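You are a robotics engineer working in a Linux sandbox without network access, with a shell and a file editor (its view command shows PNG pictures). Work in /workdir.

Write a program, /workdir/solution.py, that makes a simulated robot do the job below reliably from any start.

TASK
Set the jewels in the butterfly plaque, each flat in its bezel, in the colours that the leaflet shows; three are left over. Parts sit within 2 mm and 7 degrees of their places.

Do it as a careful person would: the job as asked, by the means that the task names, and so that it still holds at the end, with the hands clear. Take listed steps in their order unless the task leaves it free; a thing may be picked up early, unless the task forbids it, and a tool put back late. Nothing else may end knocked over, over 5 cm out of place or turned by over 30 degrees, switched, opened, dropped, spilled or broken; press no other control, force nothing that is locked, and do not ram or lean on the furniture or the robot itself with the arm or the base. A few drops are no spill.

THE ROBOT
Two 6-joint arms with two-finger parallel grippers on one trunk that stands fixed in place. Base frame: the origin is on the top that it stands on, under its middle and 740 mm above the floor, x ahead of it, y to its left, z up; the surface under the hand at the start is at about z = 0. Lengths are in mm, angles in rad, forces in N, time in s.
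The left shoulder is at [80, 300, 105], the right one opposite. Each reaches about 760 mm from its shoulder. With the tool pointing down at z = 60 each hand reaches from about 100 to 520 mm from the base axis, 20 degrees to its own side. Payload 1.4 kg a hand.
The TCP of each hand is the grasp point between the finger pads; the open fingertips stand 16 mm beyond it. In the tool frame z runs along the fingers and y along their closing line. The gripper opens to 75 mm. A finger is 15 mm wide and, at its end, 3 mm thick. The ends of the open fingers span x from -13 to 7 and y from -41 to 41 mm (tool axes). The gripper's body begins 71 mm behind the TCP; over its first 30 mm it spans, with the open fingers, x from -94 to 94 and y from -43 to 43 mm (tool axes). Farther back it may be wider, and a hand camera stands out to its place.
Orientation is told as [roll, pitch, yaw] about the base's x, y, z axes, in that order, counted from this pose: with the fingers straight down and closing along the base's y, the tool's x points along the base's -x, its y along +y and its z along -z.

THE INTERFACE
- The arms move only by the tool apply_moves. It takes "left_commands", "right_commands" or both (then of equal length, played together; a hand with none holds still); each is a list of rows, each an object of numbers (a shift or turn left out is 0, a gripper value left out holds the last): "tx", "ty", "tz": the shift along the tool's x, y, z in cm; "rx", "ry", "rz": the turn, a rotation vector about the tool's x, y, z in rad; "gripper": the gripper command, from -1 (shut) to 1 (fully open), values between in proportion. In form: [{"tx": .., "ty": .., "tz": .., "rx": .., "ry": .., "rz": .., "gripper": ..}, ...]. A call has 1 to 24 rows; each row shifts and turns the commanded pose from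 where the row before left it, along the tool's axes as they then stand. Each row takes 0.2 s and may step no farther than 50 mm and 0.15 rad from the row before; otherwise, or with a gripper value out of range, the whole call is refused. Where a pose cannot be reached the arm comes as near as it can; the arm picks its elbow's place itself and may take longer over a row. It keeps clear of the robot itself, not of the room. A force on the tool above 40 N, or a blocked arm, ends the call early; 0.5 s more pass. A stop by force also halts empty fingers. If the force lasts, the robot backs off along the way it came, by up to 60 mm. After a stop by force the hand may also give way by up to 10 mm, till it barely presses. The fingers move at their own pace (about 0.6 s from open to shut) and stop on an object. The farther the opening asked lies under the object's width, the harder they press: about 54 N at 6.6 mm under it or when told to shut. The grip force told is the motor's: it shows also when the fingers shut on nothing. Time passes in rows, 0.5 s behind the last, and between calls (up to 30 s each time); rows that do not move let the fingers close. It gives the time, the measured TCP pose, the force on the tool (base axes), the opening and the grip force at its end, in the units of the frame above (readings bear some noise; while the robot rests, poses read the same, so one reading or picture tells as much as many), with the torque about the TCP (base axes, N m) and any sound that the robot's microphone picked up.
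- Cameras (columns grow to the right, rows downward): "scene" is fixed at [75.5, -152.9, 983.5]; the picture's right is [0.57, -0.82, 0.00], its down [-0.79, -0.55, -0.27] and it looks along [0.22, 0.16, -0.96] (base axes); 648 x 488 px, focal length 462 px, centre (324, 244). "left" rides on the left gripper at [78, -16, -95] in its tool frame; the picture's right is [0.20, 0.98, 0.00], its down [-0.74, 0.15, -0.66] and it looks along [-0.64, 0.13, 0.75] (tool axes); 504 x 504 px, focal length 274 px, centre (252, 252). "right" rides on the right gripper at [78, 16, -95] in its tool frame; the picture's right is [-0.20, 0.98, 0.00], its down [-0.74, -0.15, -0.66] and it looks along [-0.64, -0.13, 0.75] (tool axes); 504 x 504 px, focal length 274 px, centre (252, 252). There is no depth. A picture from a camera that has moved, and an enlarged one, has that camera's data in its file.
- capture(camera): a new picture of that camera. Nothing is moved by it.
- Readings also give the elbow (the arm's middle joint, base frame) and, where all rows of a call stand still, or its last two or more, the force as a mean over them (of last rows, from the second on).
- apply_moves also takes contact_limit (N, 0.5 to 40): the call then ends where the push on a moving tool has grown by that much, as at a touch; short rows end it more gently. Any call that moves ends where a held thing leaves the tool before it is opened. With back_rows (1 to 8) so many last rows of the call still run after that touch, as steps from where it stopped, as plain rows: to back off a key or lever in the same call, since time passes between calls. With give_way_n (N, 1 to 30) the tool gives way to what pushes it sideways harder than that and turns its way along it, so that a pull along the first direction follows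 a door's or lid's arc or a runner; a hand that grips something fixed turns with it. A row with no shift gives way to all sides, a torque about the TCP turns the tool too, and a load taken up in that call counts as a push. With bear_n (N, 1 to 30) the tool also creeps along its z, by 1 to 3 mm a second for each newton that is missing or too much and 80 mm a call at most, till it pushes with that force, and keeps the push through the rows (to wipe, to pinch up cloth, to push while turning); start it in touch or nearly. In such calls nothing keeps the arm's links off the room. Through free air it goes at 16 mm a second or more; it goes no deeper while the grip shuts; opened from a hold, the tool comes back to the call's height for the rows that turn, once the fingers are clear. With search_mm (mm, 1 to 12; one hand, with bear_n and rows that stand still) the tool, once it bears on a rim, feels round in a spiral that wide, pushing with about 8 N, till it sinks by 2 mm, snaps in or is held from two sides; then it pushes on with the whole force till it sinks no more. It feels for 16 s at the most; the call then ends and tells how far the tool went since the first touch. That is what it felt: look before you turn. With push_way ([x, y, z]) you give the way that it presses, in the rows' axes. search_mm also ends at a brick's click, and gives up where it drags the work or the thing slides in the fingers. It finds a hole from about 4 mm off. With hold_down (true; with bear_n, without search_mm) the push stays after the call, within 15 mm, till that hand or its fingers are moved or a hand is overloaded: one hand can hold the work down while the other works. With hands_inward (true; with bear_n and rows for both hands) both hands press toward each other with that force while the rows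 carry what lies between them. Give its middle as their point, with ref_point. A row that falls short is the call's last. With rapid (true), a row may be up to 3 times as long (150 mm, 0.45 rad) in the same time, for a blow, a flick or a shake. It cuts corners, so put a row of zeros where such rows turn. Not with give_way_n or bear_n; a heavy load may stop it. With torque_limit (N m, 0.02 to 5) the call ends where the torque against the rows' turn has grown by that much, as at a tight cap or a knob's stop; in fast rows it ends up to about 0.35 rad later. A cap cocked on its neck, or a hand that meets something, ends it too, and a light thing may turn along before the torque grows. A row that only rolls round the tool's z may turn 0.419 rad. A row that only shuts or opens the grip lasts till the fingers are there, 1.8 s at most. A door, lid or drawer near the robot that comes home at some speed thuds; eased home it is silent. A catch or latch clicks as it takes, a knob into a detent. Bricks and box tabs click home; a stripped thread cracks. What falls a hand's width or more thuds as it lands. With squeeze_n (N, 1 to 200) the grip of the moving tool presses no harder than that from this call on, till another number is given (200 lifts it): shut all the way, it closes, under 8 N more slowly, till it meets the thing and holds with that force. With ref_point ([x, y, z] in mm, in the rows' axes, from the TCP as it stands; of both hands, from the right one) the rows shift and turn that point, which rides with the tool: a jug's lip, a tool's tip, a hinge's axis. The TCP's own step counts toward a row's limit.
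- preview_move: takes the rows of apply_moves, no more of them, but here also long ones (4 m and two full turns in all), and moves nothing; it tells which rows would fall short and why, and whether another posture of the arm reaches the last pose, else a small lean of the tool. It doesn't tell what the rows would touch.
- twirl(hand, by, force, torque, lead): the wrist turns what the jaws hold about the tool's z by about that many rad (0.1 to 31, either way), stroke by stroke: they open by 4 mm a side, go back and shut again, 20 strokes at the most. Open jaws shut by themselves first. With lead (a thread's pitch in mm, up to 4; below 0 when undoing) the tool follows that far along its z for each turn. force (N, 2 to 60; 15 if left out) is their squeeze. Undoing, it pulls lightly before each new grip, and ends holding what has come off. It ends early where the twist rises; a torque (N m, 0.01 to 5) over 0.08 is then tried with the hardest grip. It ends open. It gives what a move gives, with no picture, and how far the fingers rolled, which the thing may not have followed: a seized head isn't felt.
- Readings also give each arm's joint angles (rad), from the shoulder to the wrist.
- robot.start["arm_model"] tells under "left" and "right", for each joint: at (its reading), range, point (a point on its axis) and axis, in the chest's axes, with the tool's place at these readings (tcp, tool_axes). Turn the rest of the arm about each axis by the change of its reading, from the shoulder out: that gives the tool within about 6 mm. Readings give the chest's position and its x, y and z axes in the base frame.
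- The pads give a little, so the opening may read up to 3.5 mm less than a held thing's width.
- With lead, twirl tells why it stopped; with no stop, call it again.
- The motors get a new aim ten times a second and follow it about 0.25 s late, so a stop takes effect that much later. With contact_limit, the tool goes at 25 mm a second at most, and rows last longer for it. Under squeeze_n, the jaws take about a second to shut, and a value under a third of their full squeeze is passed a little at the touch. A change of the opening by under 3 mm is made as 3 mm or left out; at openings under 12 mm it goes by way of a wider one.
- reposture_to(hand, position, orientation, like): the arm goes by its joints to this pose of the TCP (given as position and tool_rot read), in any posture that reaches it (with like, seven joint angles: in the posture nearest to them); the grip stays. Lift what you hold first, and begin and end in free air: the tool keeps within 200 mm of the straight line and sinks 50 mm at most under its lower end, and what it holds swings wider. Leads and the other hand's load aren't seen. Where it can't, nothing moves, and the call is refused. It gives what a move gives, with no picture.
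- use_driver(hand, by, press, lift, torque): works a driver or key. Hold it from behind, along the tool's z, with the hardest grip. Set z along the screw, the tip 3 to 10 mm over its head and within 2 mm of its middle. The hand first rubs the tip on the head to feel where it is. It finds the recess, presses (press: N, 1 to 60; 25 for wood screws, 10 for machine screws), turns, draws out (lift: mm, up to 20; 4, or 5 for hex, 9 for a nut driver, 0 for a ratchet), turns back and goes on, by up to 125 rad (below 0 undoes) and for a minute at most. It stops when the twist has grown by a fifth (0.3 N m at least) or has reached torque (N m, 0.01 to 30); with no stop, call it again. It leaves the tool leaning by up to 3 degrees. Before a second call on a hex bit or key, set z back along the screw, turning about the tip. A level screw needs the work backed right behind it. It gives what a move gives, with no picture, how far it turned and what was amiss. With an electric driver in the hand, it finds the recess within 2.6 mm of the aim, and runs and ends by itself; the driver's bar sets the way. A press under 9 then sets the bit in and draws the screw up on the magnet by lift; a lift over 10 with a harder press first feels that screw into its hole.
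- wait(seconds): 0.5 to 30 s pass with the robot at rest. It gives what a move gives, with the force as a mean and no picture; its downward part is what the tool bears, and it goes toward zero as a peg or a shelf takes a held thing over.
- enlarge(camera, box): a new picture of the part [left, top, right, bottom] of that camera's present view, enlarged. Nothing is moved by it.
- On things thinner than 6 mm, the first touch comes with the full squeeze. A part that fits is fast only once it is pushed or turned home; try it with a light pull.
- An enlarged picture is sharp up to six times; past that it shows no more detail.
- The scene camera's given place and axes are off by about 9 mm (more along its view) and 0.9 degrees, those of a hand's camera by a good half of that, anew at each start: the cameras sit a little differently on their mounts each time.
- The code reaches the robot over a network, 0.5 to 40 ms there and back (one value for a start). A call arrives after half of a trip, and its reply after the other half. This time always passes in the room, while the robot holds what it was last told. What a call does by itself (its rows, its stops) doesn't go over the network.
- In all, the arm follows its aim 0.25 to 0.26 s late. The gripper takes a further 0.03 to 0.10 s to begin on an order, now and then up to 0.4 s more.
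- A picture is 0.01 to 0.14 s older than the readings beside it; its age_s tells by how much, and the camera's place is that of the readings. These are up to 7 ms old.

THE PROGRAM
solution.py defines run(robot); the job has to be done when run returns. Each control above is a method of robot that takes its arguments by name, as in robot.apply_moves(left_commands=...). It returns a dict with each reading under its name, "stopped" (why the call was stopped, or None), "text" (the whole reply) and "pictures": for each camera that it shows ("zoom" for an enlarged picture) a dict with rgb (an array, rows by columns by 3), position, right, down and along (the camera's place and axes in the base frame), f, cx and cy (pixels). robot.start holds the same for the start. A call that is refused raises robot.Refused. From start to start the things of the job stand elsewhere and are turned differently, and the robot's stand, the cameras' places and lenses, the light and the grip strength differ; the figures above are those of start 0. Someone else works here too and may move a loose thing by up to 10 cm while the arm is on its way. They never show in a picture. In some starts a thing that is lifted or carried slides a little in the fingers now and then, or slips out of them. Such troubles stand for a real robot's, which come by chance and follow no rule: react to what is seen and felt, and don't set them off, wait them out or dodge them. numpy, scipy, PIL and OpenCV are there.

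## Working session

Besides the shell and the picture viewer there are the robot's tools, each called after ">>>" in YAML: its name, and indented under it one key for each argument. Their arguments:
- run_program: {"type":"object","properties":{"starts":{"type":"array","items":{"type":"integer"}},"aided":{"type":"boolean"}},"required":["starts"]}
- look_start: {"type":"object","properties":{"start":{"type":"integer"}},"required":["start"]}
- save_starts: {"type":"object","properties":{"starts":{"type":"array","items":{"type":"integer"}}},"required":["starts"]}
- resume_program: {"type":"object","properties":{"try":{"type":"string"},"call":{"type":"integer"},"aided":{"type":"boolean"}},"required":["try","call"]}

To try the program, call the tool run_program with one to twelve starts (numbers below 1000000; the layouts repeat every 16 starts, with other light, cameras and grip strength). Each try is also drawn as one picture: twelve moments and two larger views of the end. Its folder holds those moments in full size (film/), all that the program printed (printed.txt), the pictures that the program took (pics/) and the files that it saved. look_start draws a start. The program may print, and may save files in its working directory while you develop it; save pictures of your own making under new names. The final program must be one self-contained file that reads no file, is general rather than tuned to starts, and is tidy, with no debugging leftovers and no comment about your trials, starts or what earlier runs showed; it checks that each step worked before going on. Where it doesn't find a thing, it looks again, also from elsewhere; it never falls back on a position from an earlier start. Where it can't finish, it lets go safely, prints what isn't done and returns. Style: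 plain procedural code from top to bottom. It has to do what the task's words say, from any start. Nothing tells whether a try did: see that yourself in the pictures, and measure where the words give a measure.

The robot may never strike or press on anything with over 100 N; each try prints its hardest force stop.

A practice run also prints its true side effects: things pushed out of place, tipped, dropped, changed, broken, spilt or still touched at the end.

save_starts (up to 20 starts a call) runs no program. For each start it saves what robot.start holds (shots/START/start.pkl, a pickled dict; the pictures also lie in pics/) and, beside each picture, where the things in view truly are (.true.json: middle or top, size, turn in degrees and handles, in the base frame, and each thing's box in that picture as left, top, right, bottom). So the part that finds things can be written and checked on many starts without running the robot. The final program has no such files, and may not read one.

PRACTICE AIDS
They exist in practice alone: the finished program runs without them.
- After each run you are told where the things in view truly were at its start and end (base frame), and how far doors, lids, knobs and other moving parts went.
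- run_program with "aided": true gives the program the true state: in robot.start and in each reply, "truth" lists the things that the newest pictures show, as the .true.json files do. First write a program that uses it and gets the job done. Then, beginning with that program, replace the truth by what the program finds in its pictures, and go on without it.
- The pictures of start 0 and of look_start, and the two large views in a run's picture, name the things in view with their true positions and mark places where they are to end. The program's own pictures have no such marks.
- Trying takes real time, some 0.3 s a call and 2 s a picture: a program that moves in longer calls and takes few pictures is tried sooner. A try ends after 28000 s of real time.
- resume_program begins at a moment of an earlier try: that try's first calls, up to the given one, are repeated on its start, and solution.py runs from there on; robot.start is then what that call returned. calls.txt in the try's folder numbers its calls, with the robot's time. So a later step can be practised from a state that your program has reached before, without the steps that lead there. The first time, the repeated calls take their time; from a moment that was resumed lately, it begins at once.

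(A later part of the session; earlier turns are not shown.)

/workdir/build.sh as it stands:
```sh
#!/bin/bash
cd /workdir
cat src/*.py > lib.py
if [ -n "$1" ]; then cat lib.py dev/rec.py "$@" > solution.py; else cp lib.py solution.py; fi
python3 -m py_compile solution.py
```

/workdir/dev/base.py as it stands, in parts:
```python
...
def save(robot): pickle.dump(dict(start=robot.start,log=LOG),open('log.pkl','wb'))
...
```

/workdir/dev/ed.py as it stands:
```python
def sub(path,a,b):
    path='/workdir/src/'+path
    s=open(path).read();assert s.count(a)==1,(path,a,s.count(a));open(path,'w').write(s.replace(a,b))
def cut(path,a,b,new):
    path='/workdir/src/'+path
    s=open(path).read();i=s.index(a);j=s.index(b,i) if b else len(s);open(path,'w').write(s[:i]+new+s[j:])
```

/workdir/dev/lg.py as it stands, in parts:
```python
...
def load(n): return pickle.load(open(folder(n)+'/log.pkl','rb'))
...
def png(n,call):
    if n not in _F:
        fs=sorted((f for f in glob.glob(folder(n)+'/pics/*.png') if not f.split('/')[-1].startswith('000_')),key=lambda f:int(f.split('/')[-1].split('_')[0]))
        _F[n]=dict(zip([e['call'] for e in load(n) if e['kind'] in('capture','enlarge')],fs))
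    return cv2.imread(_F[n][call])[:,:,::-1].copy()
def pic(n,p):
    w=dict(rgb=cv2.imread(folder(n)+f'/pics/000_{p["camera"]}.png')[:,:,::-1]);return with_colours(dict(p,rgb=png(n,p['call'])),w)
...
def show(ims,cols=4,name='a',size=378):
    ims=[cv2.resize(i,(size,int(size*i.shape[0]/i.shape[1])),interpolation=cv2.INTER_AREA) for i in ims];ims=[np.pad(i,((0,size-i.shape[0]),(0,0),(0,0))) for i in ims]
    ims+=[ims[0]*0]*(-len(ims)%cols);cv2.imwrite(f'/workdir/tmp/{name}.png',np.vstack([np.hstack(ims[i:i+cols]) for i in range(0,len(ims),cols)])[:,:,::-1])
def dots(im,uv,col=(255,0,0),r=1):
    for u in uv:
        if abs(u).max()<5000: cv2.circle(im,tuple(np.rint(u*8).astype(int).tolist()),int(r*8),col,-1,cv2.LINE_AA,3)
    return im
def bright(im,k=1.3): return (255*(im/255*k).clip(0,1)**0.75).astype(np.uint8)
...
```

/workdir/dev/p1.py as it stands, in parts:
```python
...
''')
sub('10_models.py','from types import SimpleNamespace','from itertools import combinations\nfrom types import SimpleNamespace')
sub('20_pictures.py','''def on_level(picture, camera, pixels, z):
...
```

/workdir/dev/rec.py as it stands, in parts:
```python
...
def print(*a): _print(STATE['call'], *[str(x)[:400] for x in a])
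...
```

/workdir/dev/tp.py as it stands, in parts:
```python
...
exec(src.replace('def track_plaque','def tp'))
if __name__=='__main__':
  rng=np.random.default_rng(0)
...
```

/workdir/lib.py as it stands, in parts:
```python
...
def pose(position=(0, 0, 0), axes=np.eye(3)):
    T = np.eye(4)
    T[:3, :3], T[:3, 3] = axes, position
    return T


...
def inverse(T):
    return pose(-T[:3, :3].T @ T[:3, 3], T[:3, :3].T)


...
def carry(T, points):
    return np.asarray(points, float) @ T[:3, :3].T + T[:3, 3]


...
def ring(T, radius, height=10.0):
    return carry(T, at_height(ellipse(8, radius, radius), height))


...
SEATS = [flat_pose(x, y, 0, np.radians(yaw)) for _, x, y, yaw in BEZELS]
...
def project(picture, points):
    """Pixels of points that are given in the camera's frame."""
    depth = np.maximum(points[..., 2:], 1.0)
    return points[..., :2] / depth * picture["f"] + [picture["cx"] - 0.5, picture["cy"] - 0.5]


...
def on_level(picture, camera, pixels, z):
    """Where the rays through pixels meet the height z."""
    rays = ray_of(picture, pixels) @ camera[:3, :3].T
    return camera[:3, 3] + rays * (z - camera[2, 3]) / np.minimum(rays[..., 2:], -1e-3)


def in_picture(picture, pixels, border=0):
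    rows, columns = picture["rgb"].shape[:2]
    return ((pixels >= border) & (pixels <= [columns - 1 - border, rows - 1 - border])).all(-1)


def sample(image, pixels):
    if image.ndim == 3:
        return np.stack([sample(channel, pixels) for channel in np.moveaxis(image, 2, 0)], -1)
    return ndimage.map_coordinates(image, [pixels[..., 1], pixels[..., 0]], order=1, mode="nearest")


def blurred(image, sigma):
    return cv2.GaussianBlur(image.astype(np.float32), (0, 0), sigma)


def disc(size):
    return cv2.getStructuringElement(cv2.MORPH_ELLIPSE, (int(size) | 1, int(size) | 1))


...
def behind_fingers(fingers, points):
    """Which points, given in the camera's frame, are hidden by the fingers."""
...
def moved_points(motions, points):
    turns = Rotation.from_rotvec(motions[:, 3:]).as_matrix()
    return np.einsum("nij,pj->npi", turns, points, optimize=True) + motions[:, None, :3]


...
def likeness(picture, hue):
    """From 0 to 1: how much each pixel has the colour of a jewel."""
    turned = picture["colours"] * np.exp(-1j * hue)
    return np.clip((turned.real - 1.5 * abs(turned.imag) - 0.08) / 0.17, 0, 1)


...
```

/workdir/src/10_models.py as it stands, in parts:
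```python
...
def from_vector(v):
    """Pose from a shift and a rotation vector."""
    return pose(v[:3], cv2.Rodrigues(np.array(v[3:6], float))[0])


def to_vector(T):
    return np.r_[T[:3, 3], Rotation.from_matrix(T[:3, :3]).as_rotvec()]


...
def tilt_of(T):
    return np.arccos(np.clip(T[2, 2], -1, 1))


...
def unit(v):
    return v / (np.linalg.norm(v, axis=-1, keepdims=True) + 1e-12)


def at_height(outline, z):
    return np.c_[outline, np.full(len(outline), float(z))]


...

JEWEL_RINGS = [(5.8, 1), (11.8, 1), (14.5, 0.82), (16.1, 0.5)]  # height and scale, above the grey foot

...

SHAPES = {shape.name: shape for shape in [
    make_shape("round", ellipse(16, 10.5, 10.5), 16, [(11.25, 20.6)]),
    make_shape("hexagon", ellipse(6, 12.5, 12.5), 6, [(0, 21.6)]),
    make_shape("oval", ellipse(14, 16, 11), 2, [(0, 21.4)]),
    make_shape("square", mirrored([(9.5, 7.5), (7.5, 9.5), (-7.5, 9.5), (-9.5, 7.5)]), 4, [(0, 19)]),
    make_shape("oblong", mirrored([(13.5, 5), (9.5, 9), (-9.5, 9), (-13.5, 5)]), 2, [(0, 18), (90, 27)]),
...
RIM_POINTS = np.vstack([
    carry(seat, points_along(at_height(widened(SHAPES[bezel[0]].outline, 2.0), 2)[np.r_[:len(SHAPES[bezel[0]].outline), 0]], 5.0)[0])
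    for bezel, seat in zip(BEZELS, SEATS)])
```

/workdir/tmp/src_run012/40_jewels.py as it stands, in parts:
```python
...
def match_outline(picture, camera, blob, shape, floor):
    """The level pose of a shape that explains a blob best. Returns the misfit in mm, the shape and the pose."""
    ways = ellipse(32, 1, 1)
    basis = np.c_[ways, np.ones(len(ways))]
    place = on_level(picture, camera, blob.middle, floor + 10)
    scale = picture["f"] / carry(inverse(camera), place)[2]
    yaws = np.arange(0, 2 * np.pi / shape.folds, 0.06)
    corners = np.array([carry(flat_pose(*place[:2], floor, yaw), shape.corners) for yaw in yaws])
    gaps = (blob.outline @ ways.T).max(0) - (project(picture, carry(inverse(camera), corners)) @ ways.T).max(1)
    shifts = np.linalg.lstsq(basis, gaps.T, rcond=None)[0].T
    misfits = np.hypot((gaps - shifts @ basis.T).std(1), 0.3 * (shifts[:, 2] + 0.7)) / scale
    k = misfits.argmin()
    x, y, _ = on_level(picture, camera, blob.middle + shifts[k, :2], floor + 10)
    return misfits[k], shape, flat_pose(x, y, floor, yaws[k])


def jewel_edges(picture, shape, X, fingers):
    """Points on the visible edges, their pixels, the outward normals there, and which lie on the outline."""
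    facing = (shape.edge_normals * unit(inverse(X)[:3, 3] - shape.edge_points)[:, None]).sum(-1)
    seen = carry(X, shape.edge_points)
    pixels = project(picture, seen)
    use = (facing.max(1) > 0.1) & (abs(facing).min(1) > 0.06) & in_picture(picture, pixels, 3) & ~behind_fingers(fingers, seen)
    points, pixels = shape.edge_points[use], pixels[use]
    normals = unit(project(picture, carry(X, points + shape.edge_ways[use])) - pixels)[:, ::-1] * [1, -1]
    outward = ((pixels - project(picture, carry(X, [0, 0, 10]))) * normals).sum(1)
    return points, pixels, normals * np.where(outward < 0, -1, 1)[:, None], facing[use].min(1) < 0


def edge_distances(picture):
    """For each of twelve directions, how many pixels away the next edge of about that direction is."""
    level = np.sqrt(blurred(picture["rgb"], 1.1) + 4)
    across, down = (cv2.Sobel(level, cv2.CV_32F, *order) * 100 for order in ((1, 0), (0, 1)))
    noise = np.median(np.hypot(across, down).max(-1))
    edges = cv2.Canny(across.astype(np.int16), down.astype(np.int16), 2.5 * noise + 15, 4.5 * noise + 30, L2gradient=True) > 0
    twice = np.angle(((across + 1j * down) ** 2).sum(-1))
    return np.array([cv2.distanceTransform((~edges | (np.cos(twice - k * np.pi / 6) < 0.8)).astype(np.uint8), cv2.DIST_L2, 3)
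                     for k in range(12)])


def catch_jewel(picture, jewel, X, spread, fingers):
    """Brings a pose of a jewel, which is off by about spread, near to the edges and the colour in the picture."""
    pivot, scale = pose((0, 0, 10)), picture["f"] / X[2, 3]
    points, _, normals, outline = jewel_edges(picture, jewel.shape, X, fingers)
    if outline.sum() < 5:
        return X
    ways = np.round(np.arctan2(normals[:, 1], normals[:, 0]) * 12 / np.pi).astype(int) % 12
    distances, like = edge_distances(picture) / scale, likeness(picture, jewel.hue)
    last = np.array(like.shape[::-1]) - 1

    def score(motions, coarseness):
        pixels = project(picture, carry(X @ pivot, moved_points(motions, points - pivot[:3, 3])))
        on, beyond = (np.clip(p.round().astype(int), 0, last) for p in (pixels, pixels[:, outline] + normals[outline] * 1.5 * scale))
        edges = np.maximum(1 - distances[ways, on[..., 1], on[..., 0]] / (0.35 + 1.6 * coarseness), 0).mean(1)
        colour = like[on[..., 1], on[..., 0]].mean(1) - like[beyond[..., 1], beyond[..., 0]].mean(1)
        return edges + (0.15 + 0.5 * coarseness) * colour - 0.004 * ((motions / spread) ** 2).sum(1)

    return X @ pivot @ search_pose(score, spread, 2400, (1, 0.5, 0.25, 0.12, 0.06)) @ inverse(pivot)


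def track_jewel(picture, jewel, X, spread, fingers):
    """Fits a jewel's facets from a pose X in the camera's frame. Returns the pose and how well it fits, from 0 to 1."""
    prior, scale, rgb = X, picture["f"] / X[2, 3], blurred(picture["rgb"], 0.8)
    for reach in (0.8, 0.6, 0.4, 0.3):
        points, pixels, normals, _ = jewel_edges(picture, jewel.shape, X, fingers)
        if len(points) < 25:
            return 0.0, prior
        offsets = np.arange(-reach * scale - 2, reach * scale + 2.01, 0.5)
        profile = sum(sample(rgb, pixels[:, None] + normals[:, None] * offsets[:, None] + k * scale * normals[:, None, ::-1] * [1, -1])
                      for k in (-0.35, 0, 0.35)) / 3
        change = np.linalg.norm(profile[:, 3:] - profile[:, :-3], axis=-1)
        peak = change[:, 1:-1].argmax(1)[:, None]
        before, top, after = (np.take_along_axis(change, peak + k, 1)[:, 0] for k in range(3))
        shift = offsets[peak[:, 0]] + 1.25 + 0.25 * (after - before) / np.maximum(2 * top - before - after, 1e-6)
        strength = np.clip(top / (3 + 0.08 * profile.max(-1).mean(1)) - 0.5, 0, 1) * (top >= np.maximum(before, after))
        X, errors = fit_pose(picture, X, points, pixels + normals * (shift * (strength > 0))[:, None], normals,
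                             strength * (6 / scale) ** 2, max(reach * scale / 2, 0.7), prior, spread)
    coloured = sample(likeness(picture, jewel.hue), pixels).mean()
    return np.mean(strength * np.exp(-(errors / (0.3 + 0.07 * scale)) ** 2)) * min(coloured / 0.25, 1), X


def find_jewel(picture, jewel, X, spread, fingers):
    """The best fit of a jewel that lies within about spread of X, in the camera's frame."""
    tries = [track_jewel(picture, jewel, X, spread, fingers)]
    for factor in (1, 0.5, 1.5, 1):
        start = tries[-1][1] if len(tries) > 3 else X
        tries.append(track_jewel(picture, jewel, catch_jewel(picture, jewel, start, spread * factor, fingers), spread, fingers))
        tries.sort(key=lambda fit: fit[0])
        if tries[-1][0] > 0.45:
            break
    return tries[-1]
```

```bash
cd /workdir/dev; cat > dd.py <<'E'
from lg import *
import os
NS=SimpleNamespace
def drops():
    if os.path.exists('/workdir/tmp/drops.pkl'): return pickle.load(open('/workdir/tmp/drops.pkl','rb'))
    out=[]
    for s in (140,39,45,2,5,9):
        n=f'22/{s}';seen=set()
        for e in load(n):
            if e['kind']=='drop':
                t=e['truth'];key=(t['name'],tuple(t['centre']));c=np.array(t['centre'])
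                P=pic(n,e['zoom']);k=sample(likeness(P,e['hue']),project(P,carry(inverse(e['camera']),ring(pose(c),8,0)))).max()
                if np.linalg.norm(c[:2]-e['p'][:2])<130 and np.linalg.norm(c-e['camera'][:3,3])<520: out.append(dict(e,n=n))
    pickle.dump(out,open('/workdir/tmp/drops.pkl','wb'));return out
if __name__=='__main__':
    D=drops();ims=[]
    for i,e in enumerate(D):
        if e['truth']['tilt']>20:
            im=bright(png(e['n'],e['zoom']['call']))[100:404,100:404].copy();cv2.putText(im,f"{i} {e['shape'][:4]} {e['truth']['tilt']} d{np.linalg.norm(np.array(e['truth']['centre'])-e['camera'][:3,3]):.0f}",(3,22),0,0.7,(255,0,255),2);ims.append(im)
    print(len(D),len(ims));show(ims[:35],7,size=216)
E
python dd.py
```

```text
71 30
```

View /workdir/tmp/a.png

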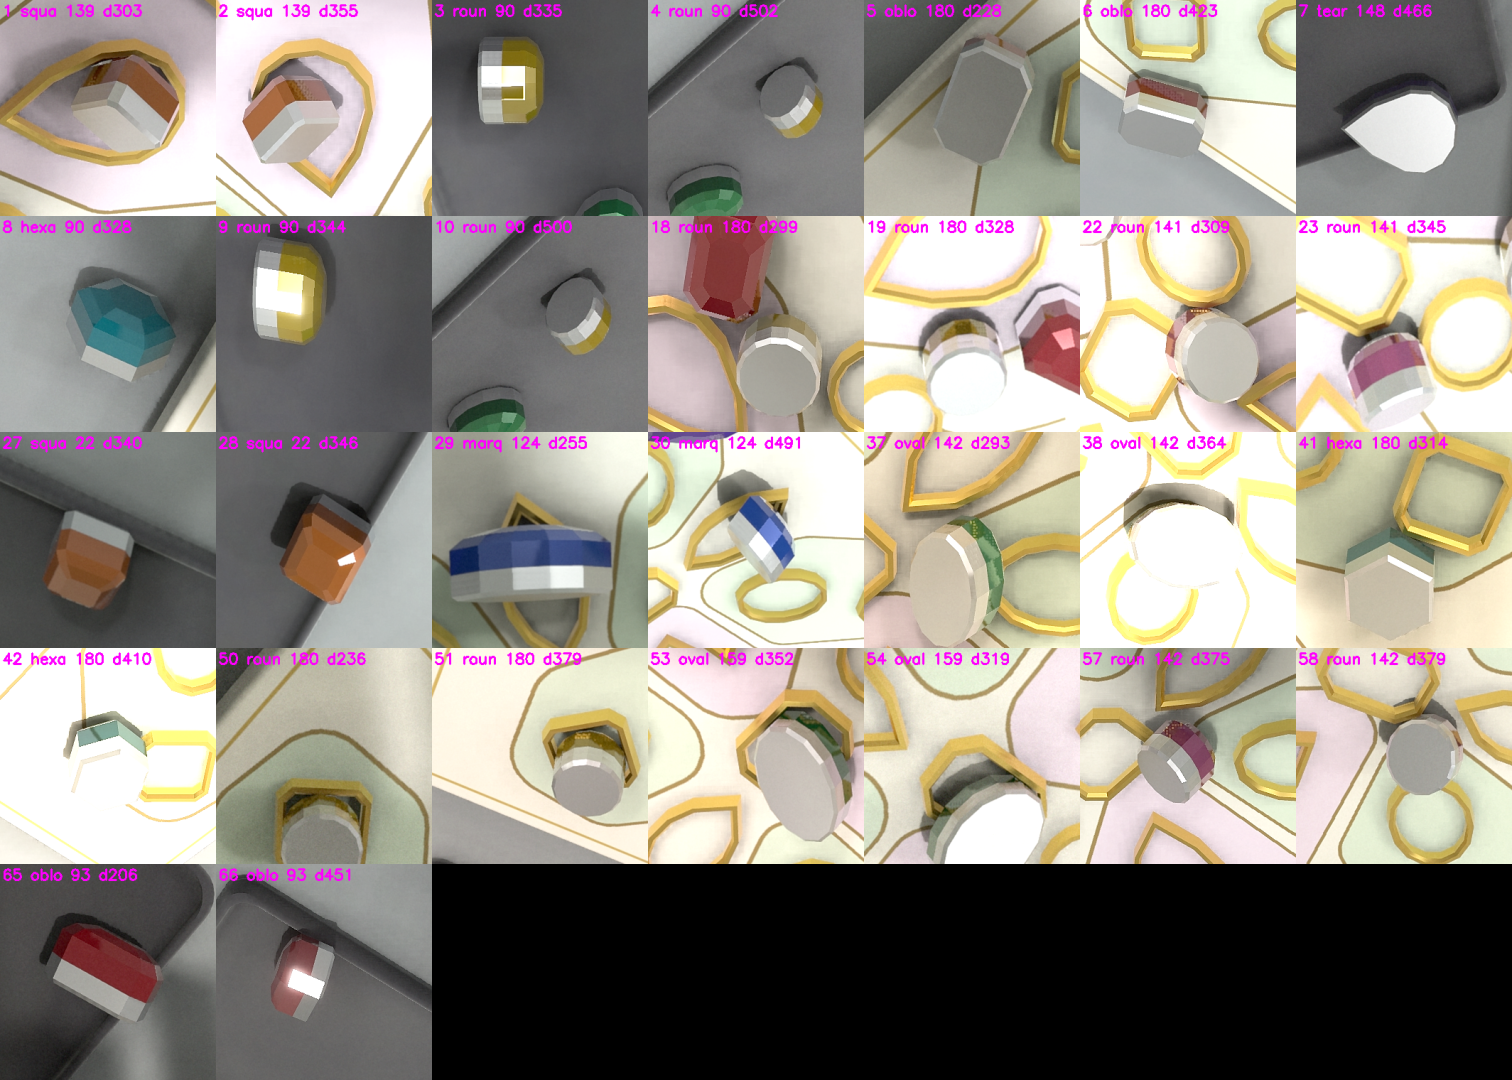

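```bash
cd /workdir/dev
cat > p2.py <<'E'
from ed import *
cut('10_models.py','JEWEL_RINGS =','SHAPES =','''JEWEL_RINGS = [(0, 0.93), (0.8, 1), (5.8, 1), (11.8, 1), (14.5, 0.82), (16.1, 0.5)]  # height and scale
FOOT_HEIGHT = 5.8  # up to here a jewel is grey
JEWEL_MIDDLE = pose((0, 0, 8))


def make_solid(outline, rings, crown_x):
    """The corners of a faceted body, points on its edges with the faces' normals there, and patches of its faces."""
    n, top = len(outline), len(rings) - 1
    corners = np.vstack([at_height((outline - [crown_x, 0]) * s + [crown_x, 0], z) for z, s in rings])
    faces = [list(range(n))[::-1], list(range(top * n, top * n + n))]
    faces += [[k * n + i, k * n + (i + 1) % n, k * n + n + (i + 1) % n, k * n + n + i]
              for k in range(top) for i in range(n)]
    a, b, c = (corners[[face[k] for face in faces]] for k in range(3))
    normals, edges, patches = unit(np.cross(b - a, c - b)), {}, []
    for index, face in enumerate(faces):
        middle = corners[face].mean(0)
        for a, b in zip(face, face[1:] + face[:1]):
            edges.setdefault((min(a, b), max(a, b)), []).append(index)
            patches.append([(corners[a] + corners[b] + middle) / 3, np.cross(corners[a] - middle, corners[b] - middle) / 2])
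    points, ways, beside = [], [], []
    for (a, b), pair in edges.items():
        count = max(1, round(np.linalg.norm(corners[b] - corners[a]) / 2))
        points += [corners[a] + (corners[b] - corners[a]) * (k + 0.5) / count for k in range(count)]
        ways += [unit(corners[b] - corners[a])] * count
        beside += [pair] * count
    patch_points, patch_areas = np.moveaxis(np.array(patches), 1, 0)
    return SimpleNamespace(corners=corners, edge_points=np.array(points), edge_ways=np.array(ways),
                           edge_normals=normals[np.array(beside)], patch_points=patch_points, patch_areas=patch_areas)


def make_shape(name, outline, folds, grips, grip_x=0.0, crown_x=0.0):
    """A kind of jewel: whole, and its coloured top. grips lists (yaw of the hand, width) across parallel sides."""
    return SimpleNamespace(
        name=name, outline=outline, folds=folds, grip_x=grip_x, grips=[(np.radians(yaw), width) for yaw, width in grips],
        whole=make_solid(outline, JEWEL_RINGS, crown_x), top=make_solid(outline, JEWEL_RINGS[2:], crown_x))


''')
sub('40_jewels.py','floor, yaw), shape.corners)','floor, yaw), shape.top.corners)')
cut('40_jewels.py','def jewel_edges','def edge_distances','''def jewel_edges(picture, solid, X, fingers):
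    """Points on the visible edges, their pixels, the outward normals there, and which lie on the outline."""
    facing = (solid.edge_normals * unit(inverse(X)[:3, 3] - solid.edge_points)[:, None]).sum(-1)
    seen = carry(X, solid.edge_points)
    pixels = project(picture, seen)
    use = (facing.max(1) > 0.1) & (abs(facing).min(1) > 0.06) & in_picture(picture, pixels, 3) & ~behind_fingers(fingers, seen)
    points, pixels = solid.edge_points[use], pixels[use]
    normals = unit(project(picture, carry(X, points + solid.edge_ways[use])) - pixels)[:, ::-1] * [1, -1]
    outward = ((pixels - project(picture, carry(X, [0, 0, 10]))) * normals).sum(1)
    return points, pixels, normals * np.where(outward < 0, -1, 1)[:, None], facing[use].min(1) < 0


''')
s=open('/workdir/src/40_jewels.py').read()
s=s.replace('def catch_jewel(picture, jewel, X','def catch_jewel(picture, solid, hue, X').replace('def track_jewel(picture, jewel, X','def track_jewel(picture, solid, hue, X').replace('def find_jewel(picture, jewel, X','def find_jewel(picture, solid, hue, X')
s=s.replace('jewel.shape, X, fingers','solid, X, fingers').replace('jewel.hue','hue').replace('track_jewel(picture, jewel,','track_jewel(picture, solid, hue,').replace('catch_jewel(picture, jewel,','catch_jewel(picture, solid, hue,')
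s=s.replace('''    coloured = sample(likeness(picture, hue), pixels).mean()
    return np.mean(strength * np.exp(-(errors / (0.3 + 0.07 * scale)) ** 2)) * min(coloured / 0.25, 1), X''','''    coloured = points[:, 2] > FOOT_HEIGHT - 0.1
    colour = (sample(likeness(picture, hue), pixels[coloured]).sum() + 0.03 * (~coloured).sum()) / (0.25 * coloured.sum() + 0.1)
    return np.mean(strength * np.exp(-(errors / (0.3 + 0.07 * scale)) ** 2)) * min(colour, 1), X''')
open('/workdir/src/40_jewels.py','w').write(s)
E
python p2.py; cd ..; cat >> src/40_jewels.py <<'E'


def tumble_score(picture, solid, hue, X):
    """Rates motions of a jewel about its middle, which lies at X in the camera's frame, by edges and by colour."""
    scale, eye = picture["f"] / X[2, 3], unit(inverse(X)[:3, 3])
    distances, like = edge_distances(picture) / scale, likeness(picture, hue)
    rows, columns = np.indices(like.shape)
    middle = project(picture, X[:3, 3])
    coloured_area = like[np.hypot(columns - middle[0], rows - middle[1]) < 16 * scale].sum() / scale ** 2
    e, p = (np.random.default_rng(0).permutation(len(points))[:130] for points in (solid.edge_points, solid.patch_points))
    share = len(solid.patch_points) / len(p)
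    sharp = (np.prod(solid.edge_normals[e], 1).sum(1) < 0.8) | (abs(solid.edge_points[e, 2] - FOOT_HEIGHT) < 0.1)
    coloured = solid.patch_points[p, 2] > FOOT_HEIGHT

    def pixels_of(motions, points):
        return project(picture, carry(X, moved_points(motions, points - JEWEL_MIDDLE[:3, 3])))

    def at(image, pixels):
        return image[tuple(np.moveaxis(np.clip(pixels.round().astype(int), 0, np.array(like.shape[::-1]) - 1), -1, 0)[::-1])]

    def score(motions, coarseness):
        toward = Rotation.from_rotvec(-motions[:, 3:]).apply(eye)
        facing = np.einsum("nk,psk->snp", toward, solid.edge_normals[e], optimize=True)
        weights = (facing.max(0) > 0.1) * np.where(sharp | (facing.min(0) < 0), 1, 0.3)
        pixels = pixels_of(motions, solid.edge_points[e])
        along = pixels_of(motions, solid.edge_points[e] + solid.edge_ways[e]) - pixels
        ways = np.round(np.arctan2(along[..., 0], -along[..., 1]) * 12 / np.pi).astype(int) % 12
        on = np.clip(pixels.round().astype(int), 0, np.array(like.shape[::-1]) - 1)
        edges = (weights * np.maximum(1 - distances[ways, on[..., 1], on[..., 0]] / (0.4 + 2.5 * coarseness), 0)).sum(1) / weights.sum(1)
        areas = np.maximum(toward @ solid.patch_areas[p].T, 0) * share
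        shown = areas * at(like, pixels_of(motions, solid.patch_points[p]))
        colour = (shown @ np.where(coloured, 2, -1)) / (areas @ coloured + coloured_area + 40)
        return edges + (0.3 + 0.4 * coarseness) * colour

    return score


def find_tumbled(picture, camera, shape, hue, pixel, floor, fingers):
    """The best fit, in the camera's frame, of a jewel that lies any way up and shows its colour at a pixel."""
    random, solid = np.random.default_rng(0), shape.whole
    X = inverse(camera) @ pose(on_level(picture, camera, pixel, floor + 10))
    eye, score = unit(inverse(X)[:3, 3]), tumble_score(picture, solid, hue, X)
    turns = Rotation.random(3000 + 12000 // shape.folds, random_state=0)
    areas = np.maximum(turns.inv().apply(eye) @ solid.patch_areas.T, 1e-9) * (solid.patch_points[:, 2] > FOOT_HEIGHT)
    shifts = -turns.apply(areas @ solid.patch_points / areas.sum(1)[:, None] - JEWEL_MIDDLE[:3, 3])
    shifts += random.normal(size=shifts.shape) * 2
    motions = np.c_[shifts - eye * shifts[:, 2:] / eye[2], turns.as_rotvec()]
    motions = motions[np.argsort(-np.concatenate([score(part, 1) for part in np.array_split(motions, 8)]))]
    for keep, coarseness in ((250, 0.8), (120, 0.5), (60, 0.3), (30, 0.2), (16, 0.1)):
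        count = 2400 // keep
        changes = random.normal(size=(keep, count, 6)) * np.r_[3.5, 3.5, 0, 0.3, 0.3, 0.3] * coarseness
        changes[:, 0] = 0
        tries = motions[:keep, None] + changes
        scores = score(tries.reshape(-1, 6), coarseness).reshape(keep, count)
        motions = tries[np.arange(keep), scores.argmax(1)][np.argsort(-scores.max(1))]
    fits = [track_jewel(picture, solid, hue, X @ from_vector(motion) @ inverse(JEWEL_MIDDLE), np.r_[3, 3, 3, 0.2, 0.2, 0.2], fingers)
            for motion in motions]
    ratings = score(np.array([to_vector(inverse(X) @ fit[1] @ JEWEL_MIDDLE) for fit in fits]), 0.1)
    return fits[np.argmax(ratings + [fit[0] for fit in fits])]
E
./build.sh; cd dev; cat > t9.py <<'E'
from dd import *
import time
D=drops();ims=[];ok=0
sel=[int(a) for a in sys.argv[1:]] or range(len(D));out=[]
for i in sel:
    e=D[i];P=pic(e['n'],e['zoom']);cam=e['camera'];t=e['truth'];c=np.array(t['centre']);sh=SHAPES[t['name'].split()[1]]
    if sh.name!=e['shape']: continue
    like=likeness(P,e['hue']);X=carry(inverse(cam),c);sc=P['f']/X[2];u=project(P,X)
    onp=c[2]>22
    if onp:
        pts=np.vstack([carry(inverse(cam)@e['plaque'],RIM_POINTS)])
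    rr,cc=np.indices(like.shape);m=(np.hypot(cc-u[0],rr-u[1])<20*sc)&(like>0.5)
    m=cv2.morphologyEx(m.astype(np.uint8),cv2.MORPH_OPEN,disc(2*sc))>0
    if m.sum()<12*sc**2: out.append(f'{i}:nocolour');continue
    lab=ndimage.label(m)[0];m=lab==np.bincount(lab[lab>0]).argmax();px=np.array([cc[m].mean(),rr[m].mean()])
    t0=time.time();s,Xj=find_tumbled(P,cam,sh,e['hue'],px,22 if onp else 4,e['fingers']);T=cam@Xj
    tl=np.degrees(tilt_of(T));good=abs(tl-t['tilt'])<8;ok+=good
    out.append(f"{i}:{s:.2f}"+('' if good else f"!{tl:.0f}/{t['tilt']}"))
    if not good or len(sel)<20:
        im=bright(P['rgb']);dots(im,jewel_edges(P,sh.whole,Xj,e['fingers'])[1],(255,0,255),1.2);dots(im,[px],(0,255,0),3);im=im[100:404,100:404].copy();cv2.putText(im,f"{i} {sh.name[:4]} {s:.2f}",(3,22),0,0.7,(255,0,0),2);ims.append(im)
print(' '.join(out));print(ok,len(out),time.time()-t0)
if ims: show(ims[:24],6,size=252)
E
python t9.py
```

```text
0:0.56 1:0.57 2:0.24!76/139 3:0.48 4:0.36 5:nocolour 6:0.44 7:nocolour 8:0.67 9:nocolour 10:nocolour 11:0.48 12:0.57 13:0.51 14:0.54 15:0.70 16:0.61 17:0.41 18:0.15!143/180 19:0.41 20:0.55 21:0.66 22:nocolour 23:0.44 24:0.68 25:0.53 26:0.54 27:0.45 28:0.58 29:0.47 30:0.54 31:0.51 32:nocolour 33:0.34 34:0.42 35:0.65 36:0.46 37:nocolour 38:nocolour 39:0.57 40:0.57 41:nocolour 42:nocolour 43:0.52 44:0.71 45:0.55 46:0.74 47:0.61 48:0.52 49:0.52 50:0.32 51:0.41 52:0.54 53:nocolour 54:nocolour 55:0.56 56:0.54 57:0.58 58:nocolour 59:0.69 60:0.54 61:0.58 62:0.61 63:0.60 64:0.48 65:0.60 66:0.53 67:0.59 68:0.64 69:0.46 70:0.54
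56 71 0.6915183067321777
```

View /workdir/tmp/a.png

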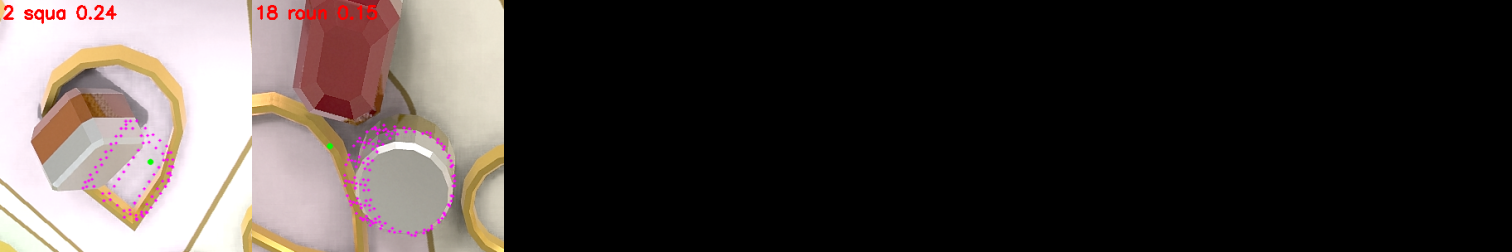

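```bash
cd /workdir/dev; cat > t10.py <<'E'
from dd import *
D=drops();ims=[]
for i in (5,7,18,19,22,32,37,38,41,42,50,51,53,54,58):
    e=D[i];P=pic(e['n'],e['zoom']);t=P['colours']*np.exp(-1j*e['hue'])
    a=np.clip((t.real-0.8*abs(t.imag))/0.25,0,1)
    im=bright(P['rgb'],1.0)[120:384,120:384].copy();cv2.putText(im,f"{i}",(3,22),0,0.7,(255,0,0),2)
    ims+=[im,(np.dstack([a,likeness(P,e['hue']),a])*255).astype(np.uint8)[120:384,120:384]]
show(ims,10,size=150)
E
python t10.py
```

```text
(no output)
```

View /workdir/tmp/a.png

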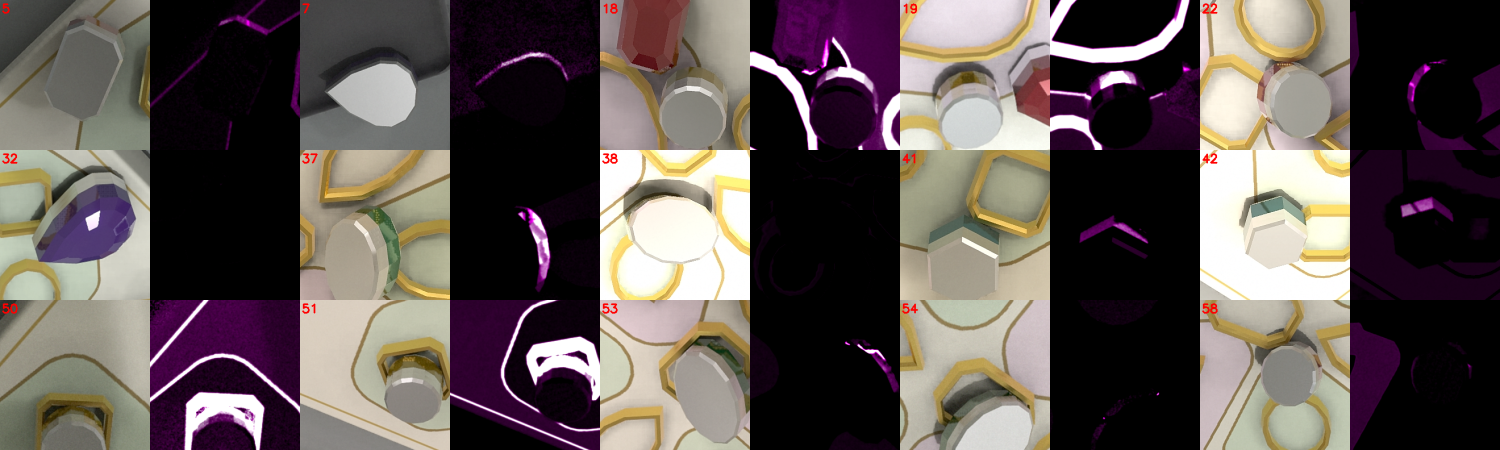

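```bash
cd /workdir/dev; cat > p3.py <<'E'
from ed import *
cut('40_jewels.py','def edge_distances','def catch_jewel','''def find_edges(picture):
    """Sharp edges as complex numbers of size 1, whose angle is twice that of their normal."""
    level = np.sqrt(blurred(picture["rgb"], 1.1) + 4)
    across, down = (cv2.Sobel(level, cv2.CV_32F, *order) * 100 for order in ((1, 0), (0, 1)))
    noise = np.median(np.hypot(across, down).max(-1))
    edges = cv2.Canny(across.astype(np.int16), down.astype(np.int16), 2.5 * noise + 15, 4.5 * noise + 30, L2gradient=True) > 0
    return edges * np.exp(1j * np.angle(((across + 1j * down) ** 2).sum(-1)))


def edge_distances(picture):
    """For each of twelve directions, how many pixels away the next edge of about that direction is."""
    edges = find_edges(picture)
    return np.array([cv2.distanceTransform(((edges * np.exp(-1j * k * np.pi / 6)).real < 0.8).astype(np.uint8), cv2.DIST_L2, 3)
                     for k in range(12)])


''')
cut('40_jewels.py','def find_tumbled',None,'''def find_tumbled(picture, solid, hue, X, fingers):
    """The best fit of a jewel that lies any way up, with its middle near X in the camera's frame."""
    random, eye, score = np.random.default_rng(0), unit(inverse(X)[:3, 3]), tumble_score(picture, solid, hue, X)
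    shifts = random.normal(size=(16000, 3)) * 5
    motions = np.c_[shifts - eye * shifts[:, 2:] / eye[2], Rotation.random(len(shifts), random_state=0).as_rotvec()]
    motions = motions[np.argsort(-np.concatenate([score(part, 1) for part in np.array_split(motions, 8)]))]
    for keep, coarseness in ((400, 0.8), (200, 0.6), (100, 0.45), (60, 0.3), (30, 0.2), (16, 0.1)):
        changes = random.normal(size=(keep, 3600 // keep, 6)) * np.r_[3.5, 3.5, 0, 0.3, 0.3, 0.3] * coarseness
        changes[:, 0] = 0
        tries = motions[:keep, None] + changes
        scores = score(tries.reshape(-1, 6), coarseness).reshape(keep, -1)
        motions = tries[np.arange(keep), scores.argmax(1)][np.argsort(-scores.max(1))]
    fits = [track_jewel(picture, solid, hue, X @ from_vector(motion) @ inverse(JEWEL_MIDDLE), np.r_[3, 3, 3, 0.2, 0.2, 0.2], fingers)
            for motion in motions]
    ratings = score(np.array([to_vector(inverse(X) @ fit[1] @ JEWEL_MIDDLE) for fit in fits]), 0.1)
    global RATING; RATING = ratings[np.argmax(ratings + [fit[0] for fit in fits])]
    return fits[np.argmax(ratings + [fit[0] for fit in fits])]
''')
sub('40_jewels.py','+ 0.03 * (~coloured).sum())','+ 0.1 * (~coloured).sum())')
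E
python p3.py; cd ..; ./build.sh; cd dev; cat > t9.py <<'E'
from dd import *
import time
D=drops();ims=[];ok=0;rng=np.random.default_rng(1)
sel=[int(a) for a in sys.argv[1:]] or [i for i,e in enumerate(D) if e['truth']['tilt']>20 or i%4==0];out=[];neg=[]
for i in sel:
    e=D[i];P=pic(e['n'],e['zoom']);cam=e['camera'];t=e['truth'];c=np.array(t['centre']);sh=SHAPES[t['name'].split()[1]]
    if sh.name!=e['shape']: continue
    f='/workdir/tmp/cen%d.npy'%i
    c0=np.load(f) if os.path.exists(f) else c
    t0=time.time();s,Xj=find_tumbled(P,sh.whole,e['hue'],inverse(cam)@pose(c0+np.r_[rng.normal(size=2)*3,0]),e['fingers']);T=cam@Xj
    tl=np.degrees(tilt_of(T));good=abs(tl-t['tilt'])<8;ok+=good
    if good: np.save(f,carry(T,[0,0,8]))
    out.append(f"{i}:{s:.2f},{lib.RATING:.2f}"+('' if good else f"!{tl:.0f}/{t['tilt']}"))
    if not good or len(sel)<20:
        im=bright(P['rgb']);dots(im,jewel_edges(P,sh.whole,Xj,e['fingers'])[1],(255,0,255),1.2);im=im[100:404,100:404].copy();cv2.putText(im,f"{i} {sh.name[:4]} {s:.2f}",(3,22),0,0.7,(255,0,0),2);ims.append(im)
    if c[2]>22:
        B=[(e['plaque']@S)[:3,3] for S in SEATS];B=[b for b in B if 36<np.linalg.norm(b[:2]-c[:2])<52]
        if B:
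            s,_=find_tumbled(P,sh.whole,e['hue'],inverse(cam)@pose(B[0]+[0,0,6]),e['fingers']);neg.append(f"{i}:{s:.2f},{lib.RATING:.2f}")
print(' '.join(out));print(ok,len(out),time.time()-t0);print('neg',' '.join(neg))
if ims: show(ims[:24],6,size=252)
E
python t9.py >/dev/null; python t9.py
```

```text
0:0.56,1.08 1:0.57,1.02 2:0.62,1.08 3:0.48,1.07 4:0.39,0.91 5:0.48,0.72 6:0.59,0.96 7:0.48,0.78 8:0.67,1.15 9:0.09,0.77 10:0.23,0.70 12:0.57,1.06 16:0.62,1.23 18:0.49,0.97 19:0.47,0.99 20:0.55,1.03 22:0.34,0.79 23:0.44,1.01 24:0.68,1.14 27:0.45,1.11 28:0.58,1.24 29:0.47,1.07 30:0.54,0.85 32:0.21,0.65!172/8 36:0.46,1.06 37:0.54,0.85 38:0.50,0.83 40:0.57,1.07 41:0.50,0.79 42:0.30,0.94 44:0.71,1.16 48:0.52,1.14 50:0.37,0.81 51:0.43,0.93 52:0.54,1.03 53:0.42,0.87 54:0.37,0.76 56:0.54,1.11 57:0.58,1.00 58:0.39,0.73 60:0.54,1.13 64:0.48,1.01 65:0.60,1.10 66:0.53,0.90 68:0.64,1.02
44 45 2.04105806350708
neg 1:0.18,0.47 2:0.00,0.68 12:0.25,0.51 16:0.23,0.33 22:0.12,0.34 23:0.12,0.50 29:0.00,0.52 30:0.15,0.57 32:0.10,0.51 37:0.21,0.45 38:0.17,0.49 41:0.15,0.36 42:0.20,0.43 44:0.24,0.51 53:0.19,0.49 54:0.18,0.34 64:0.06,0.43 68:0.23,0.61
```

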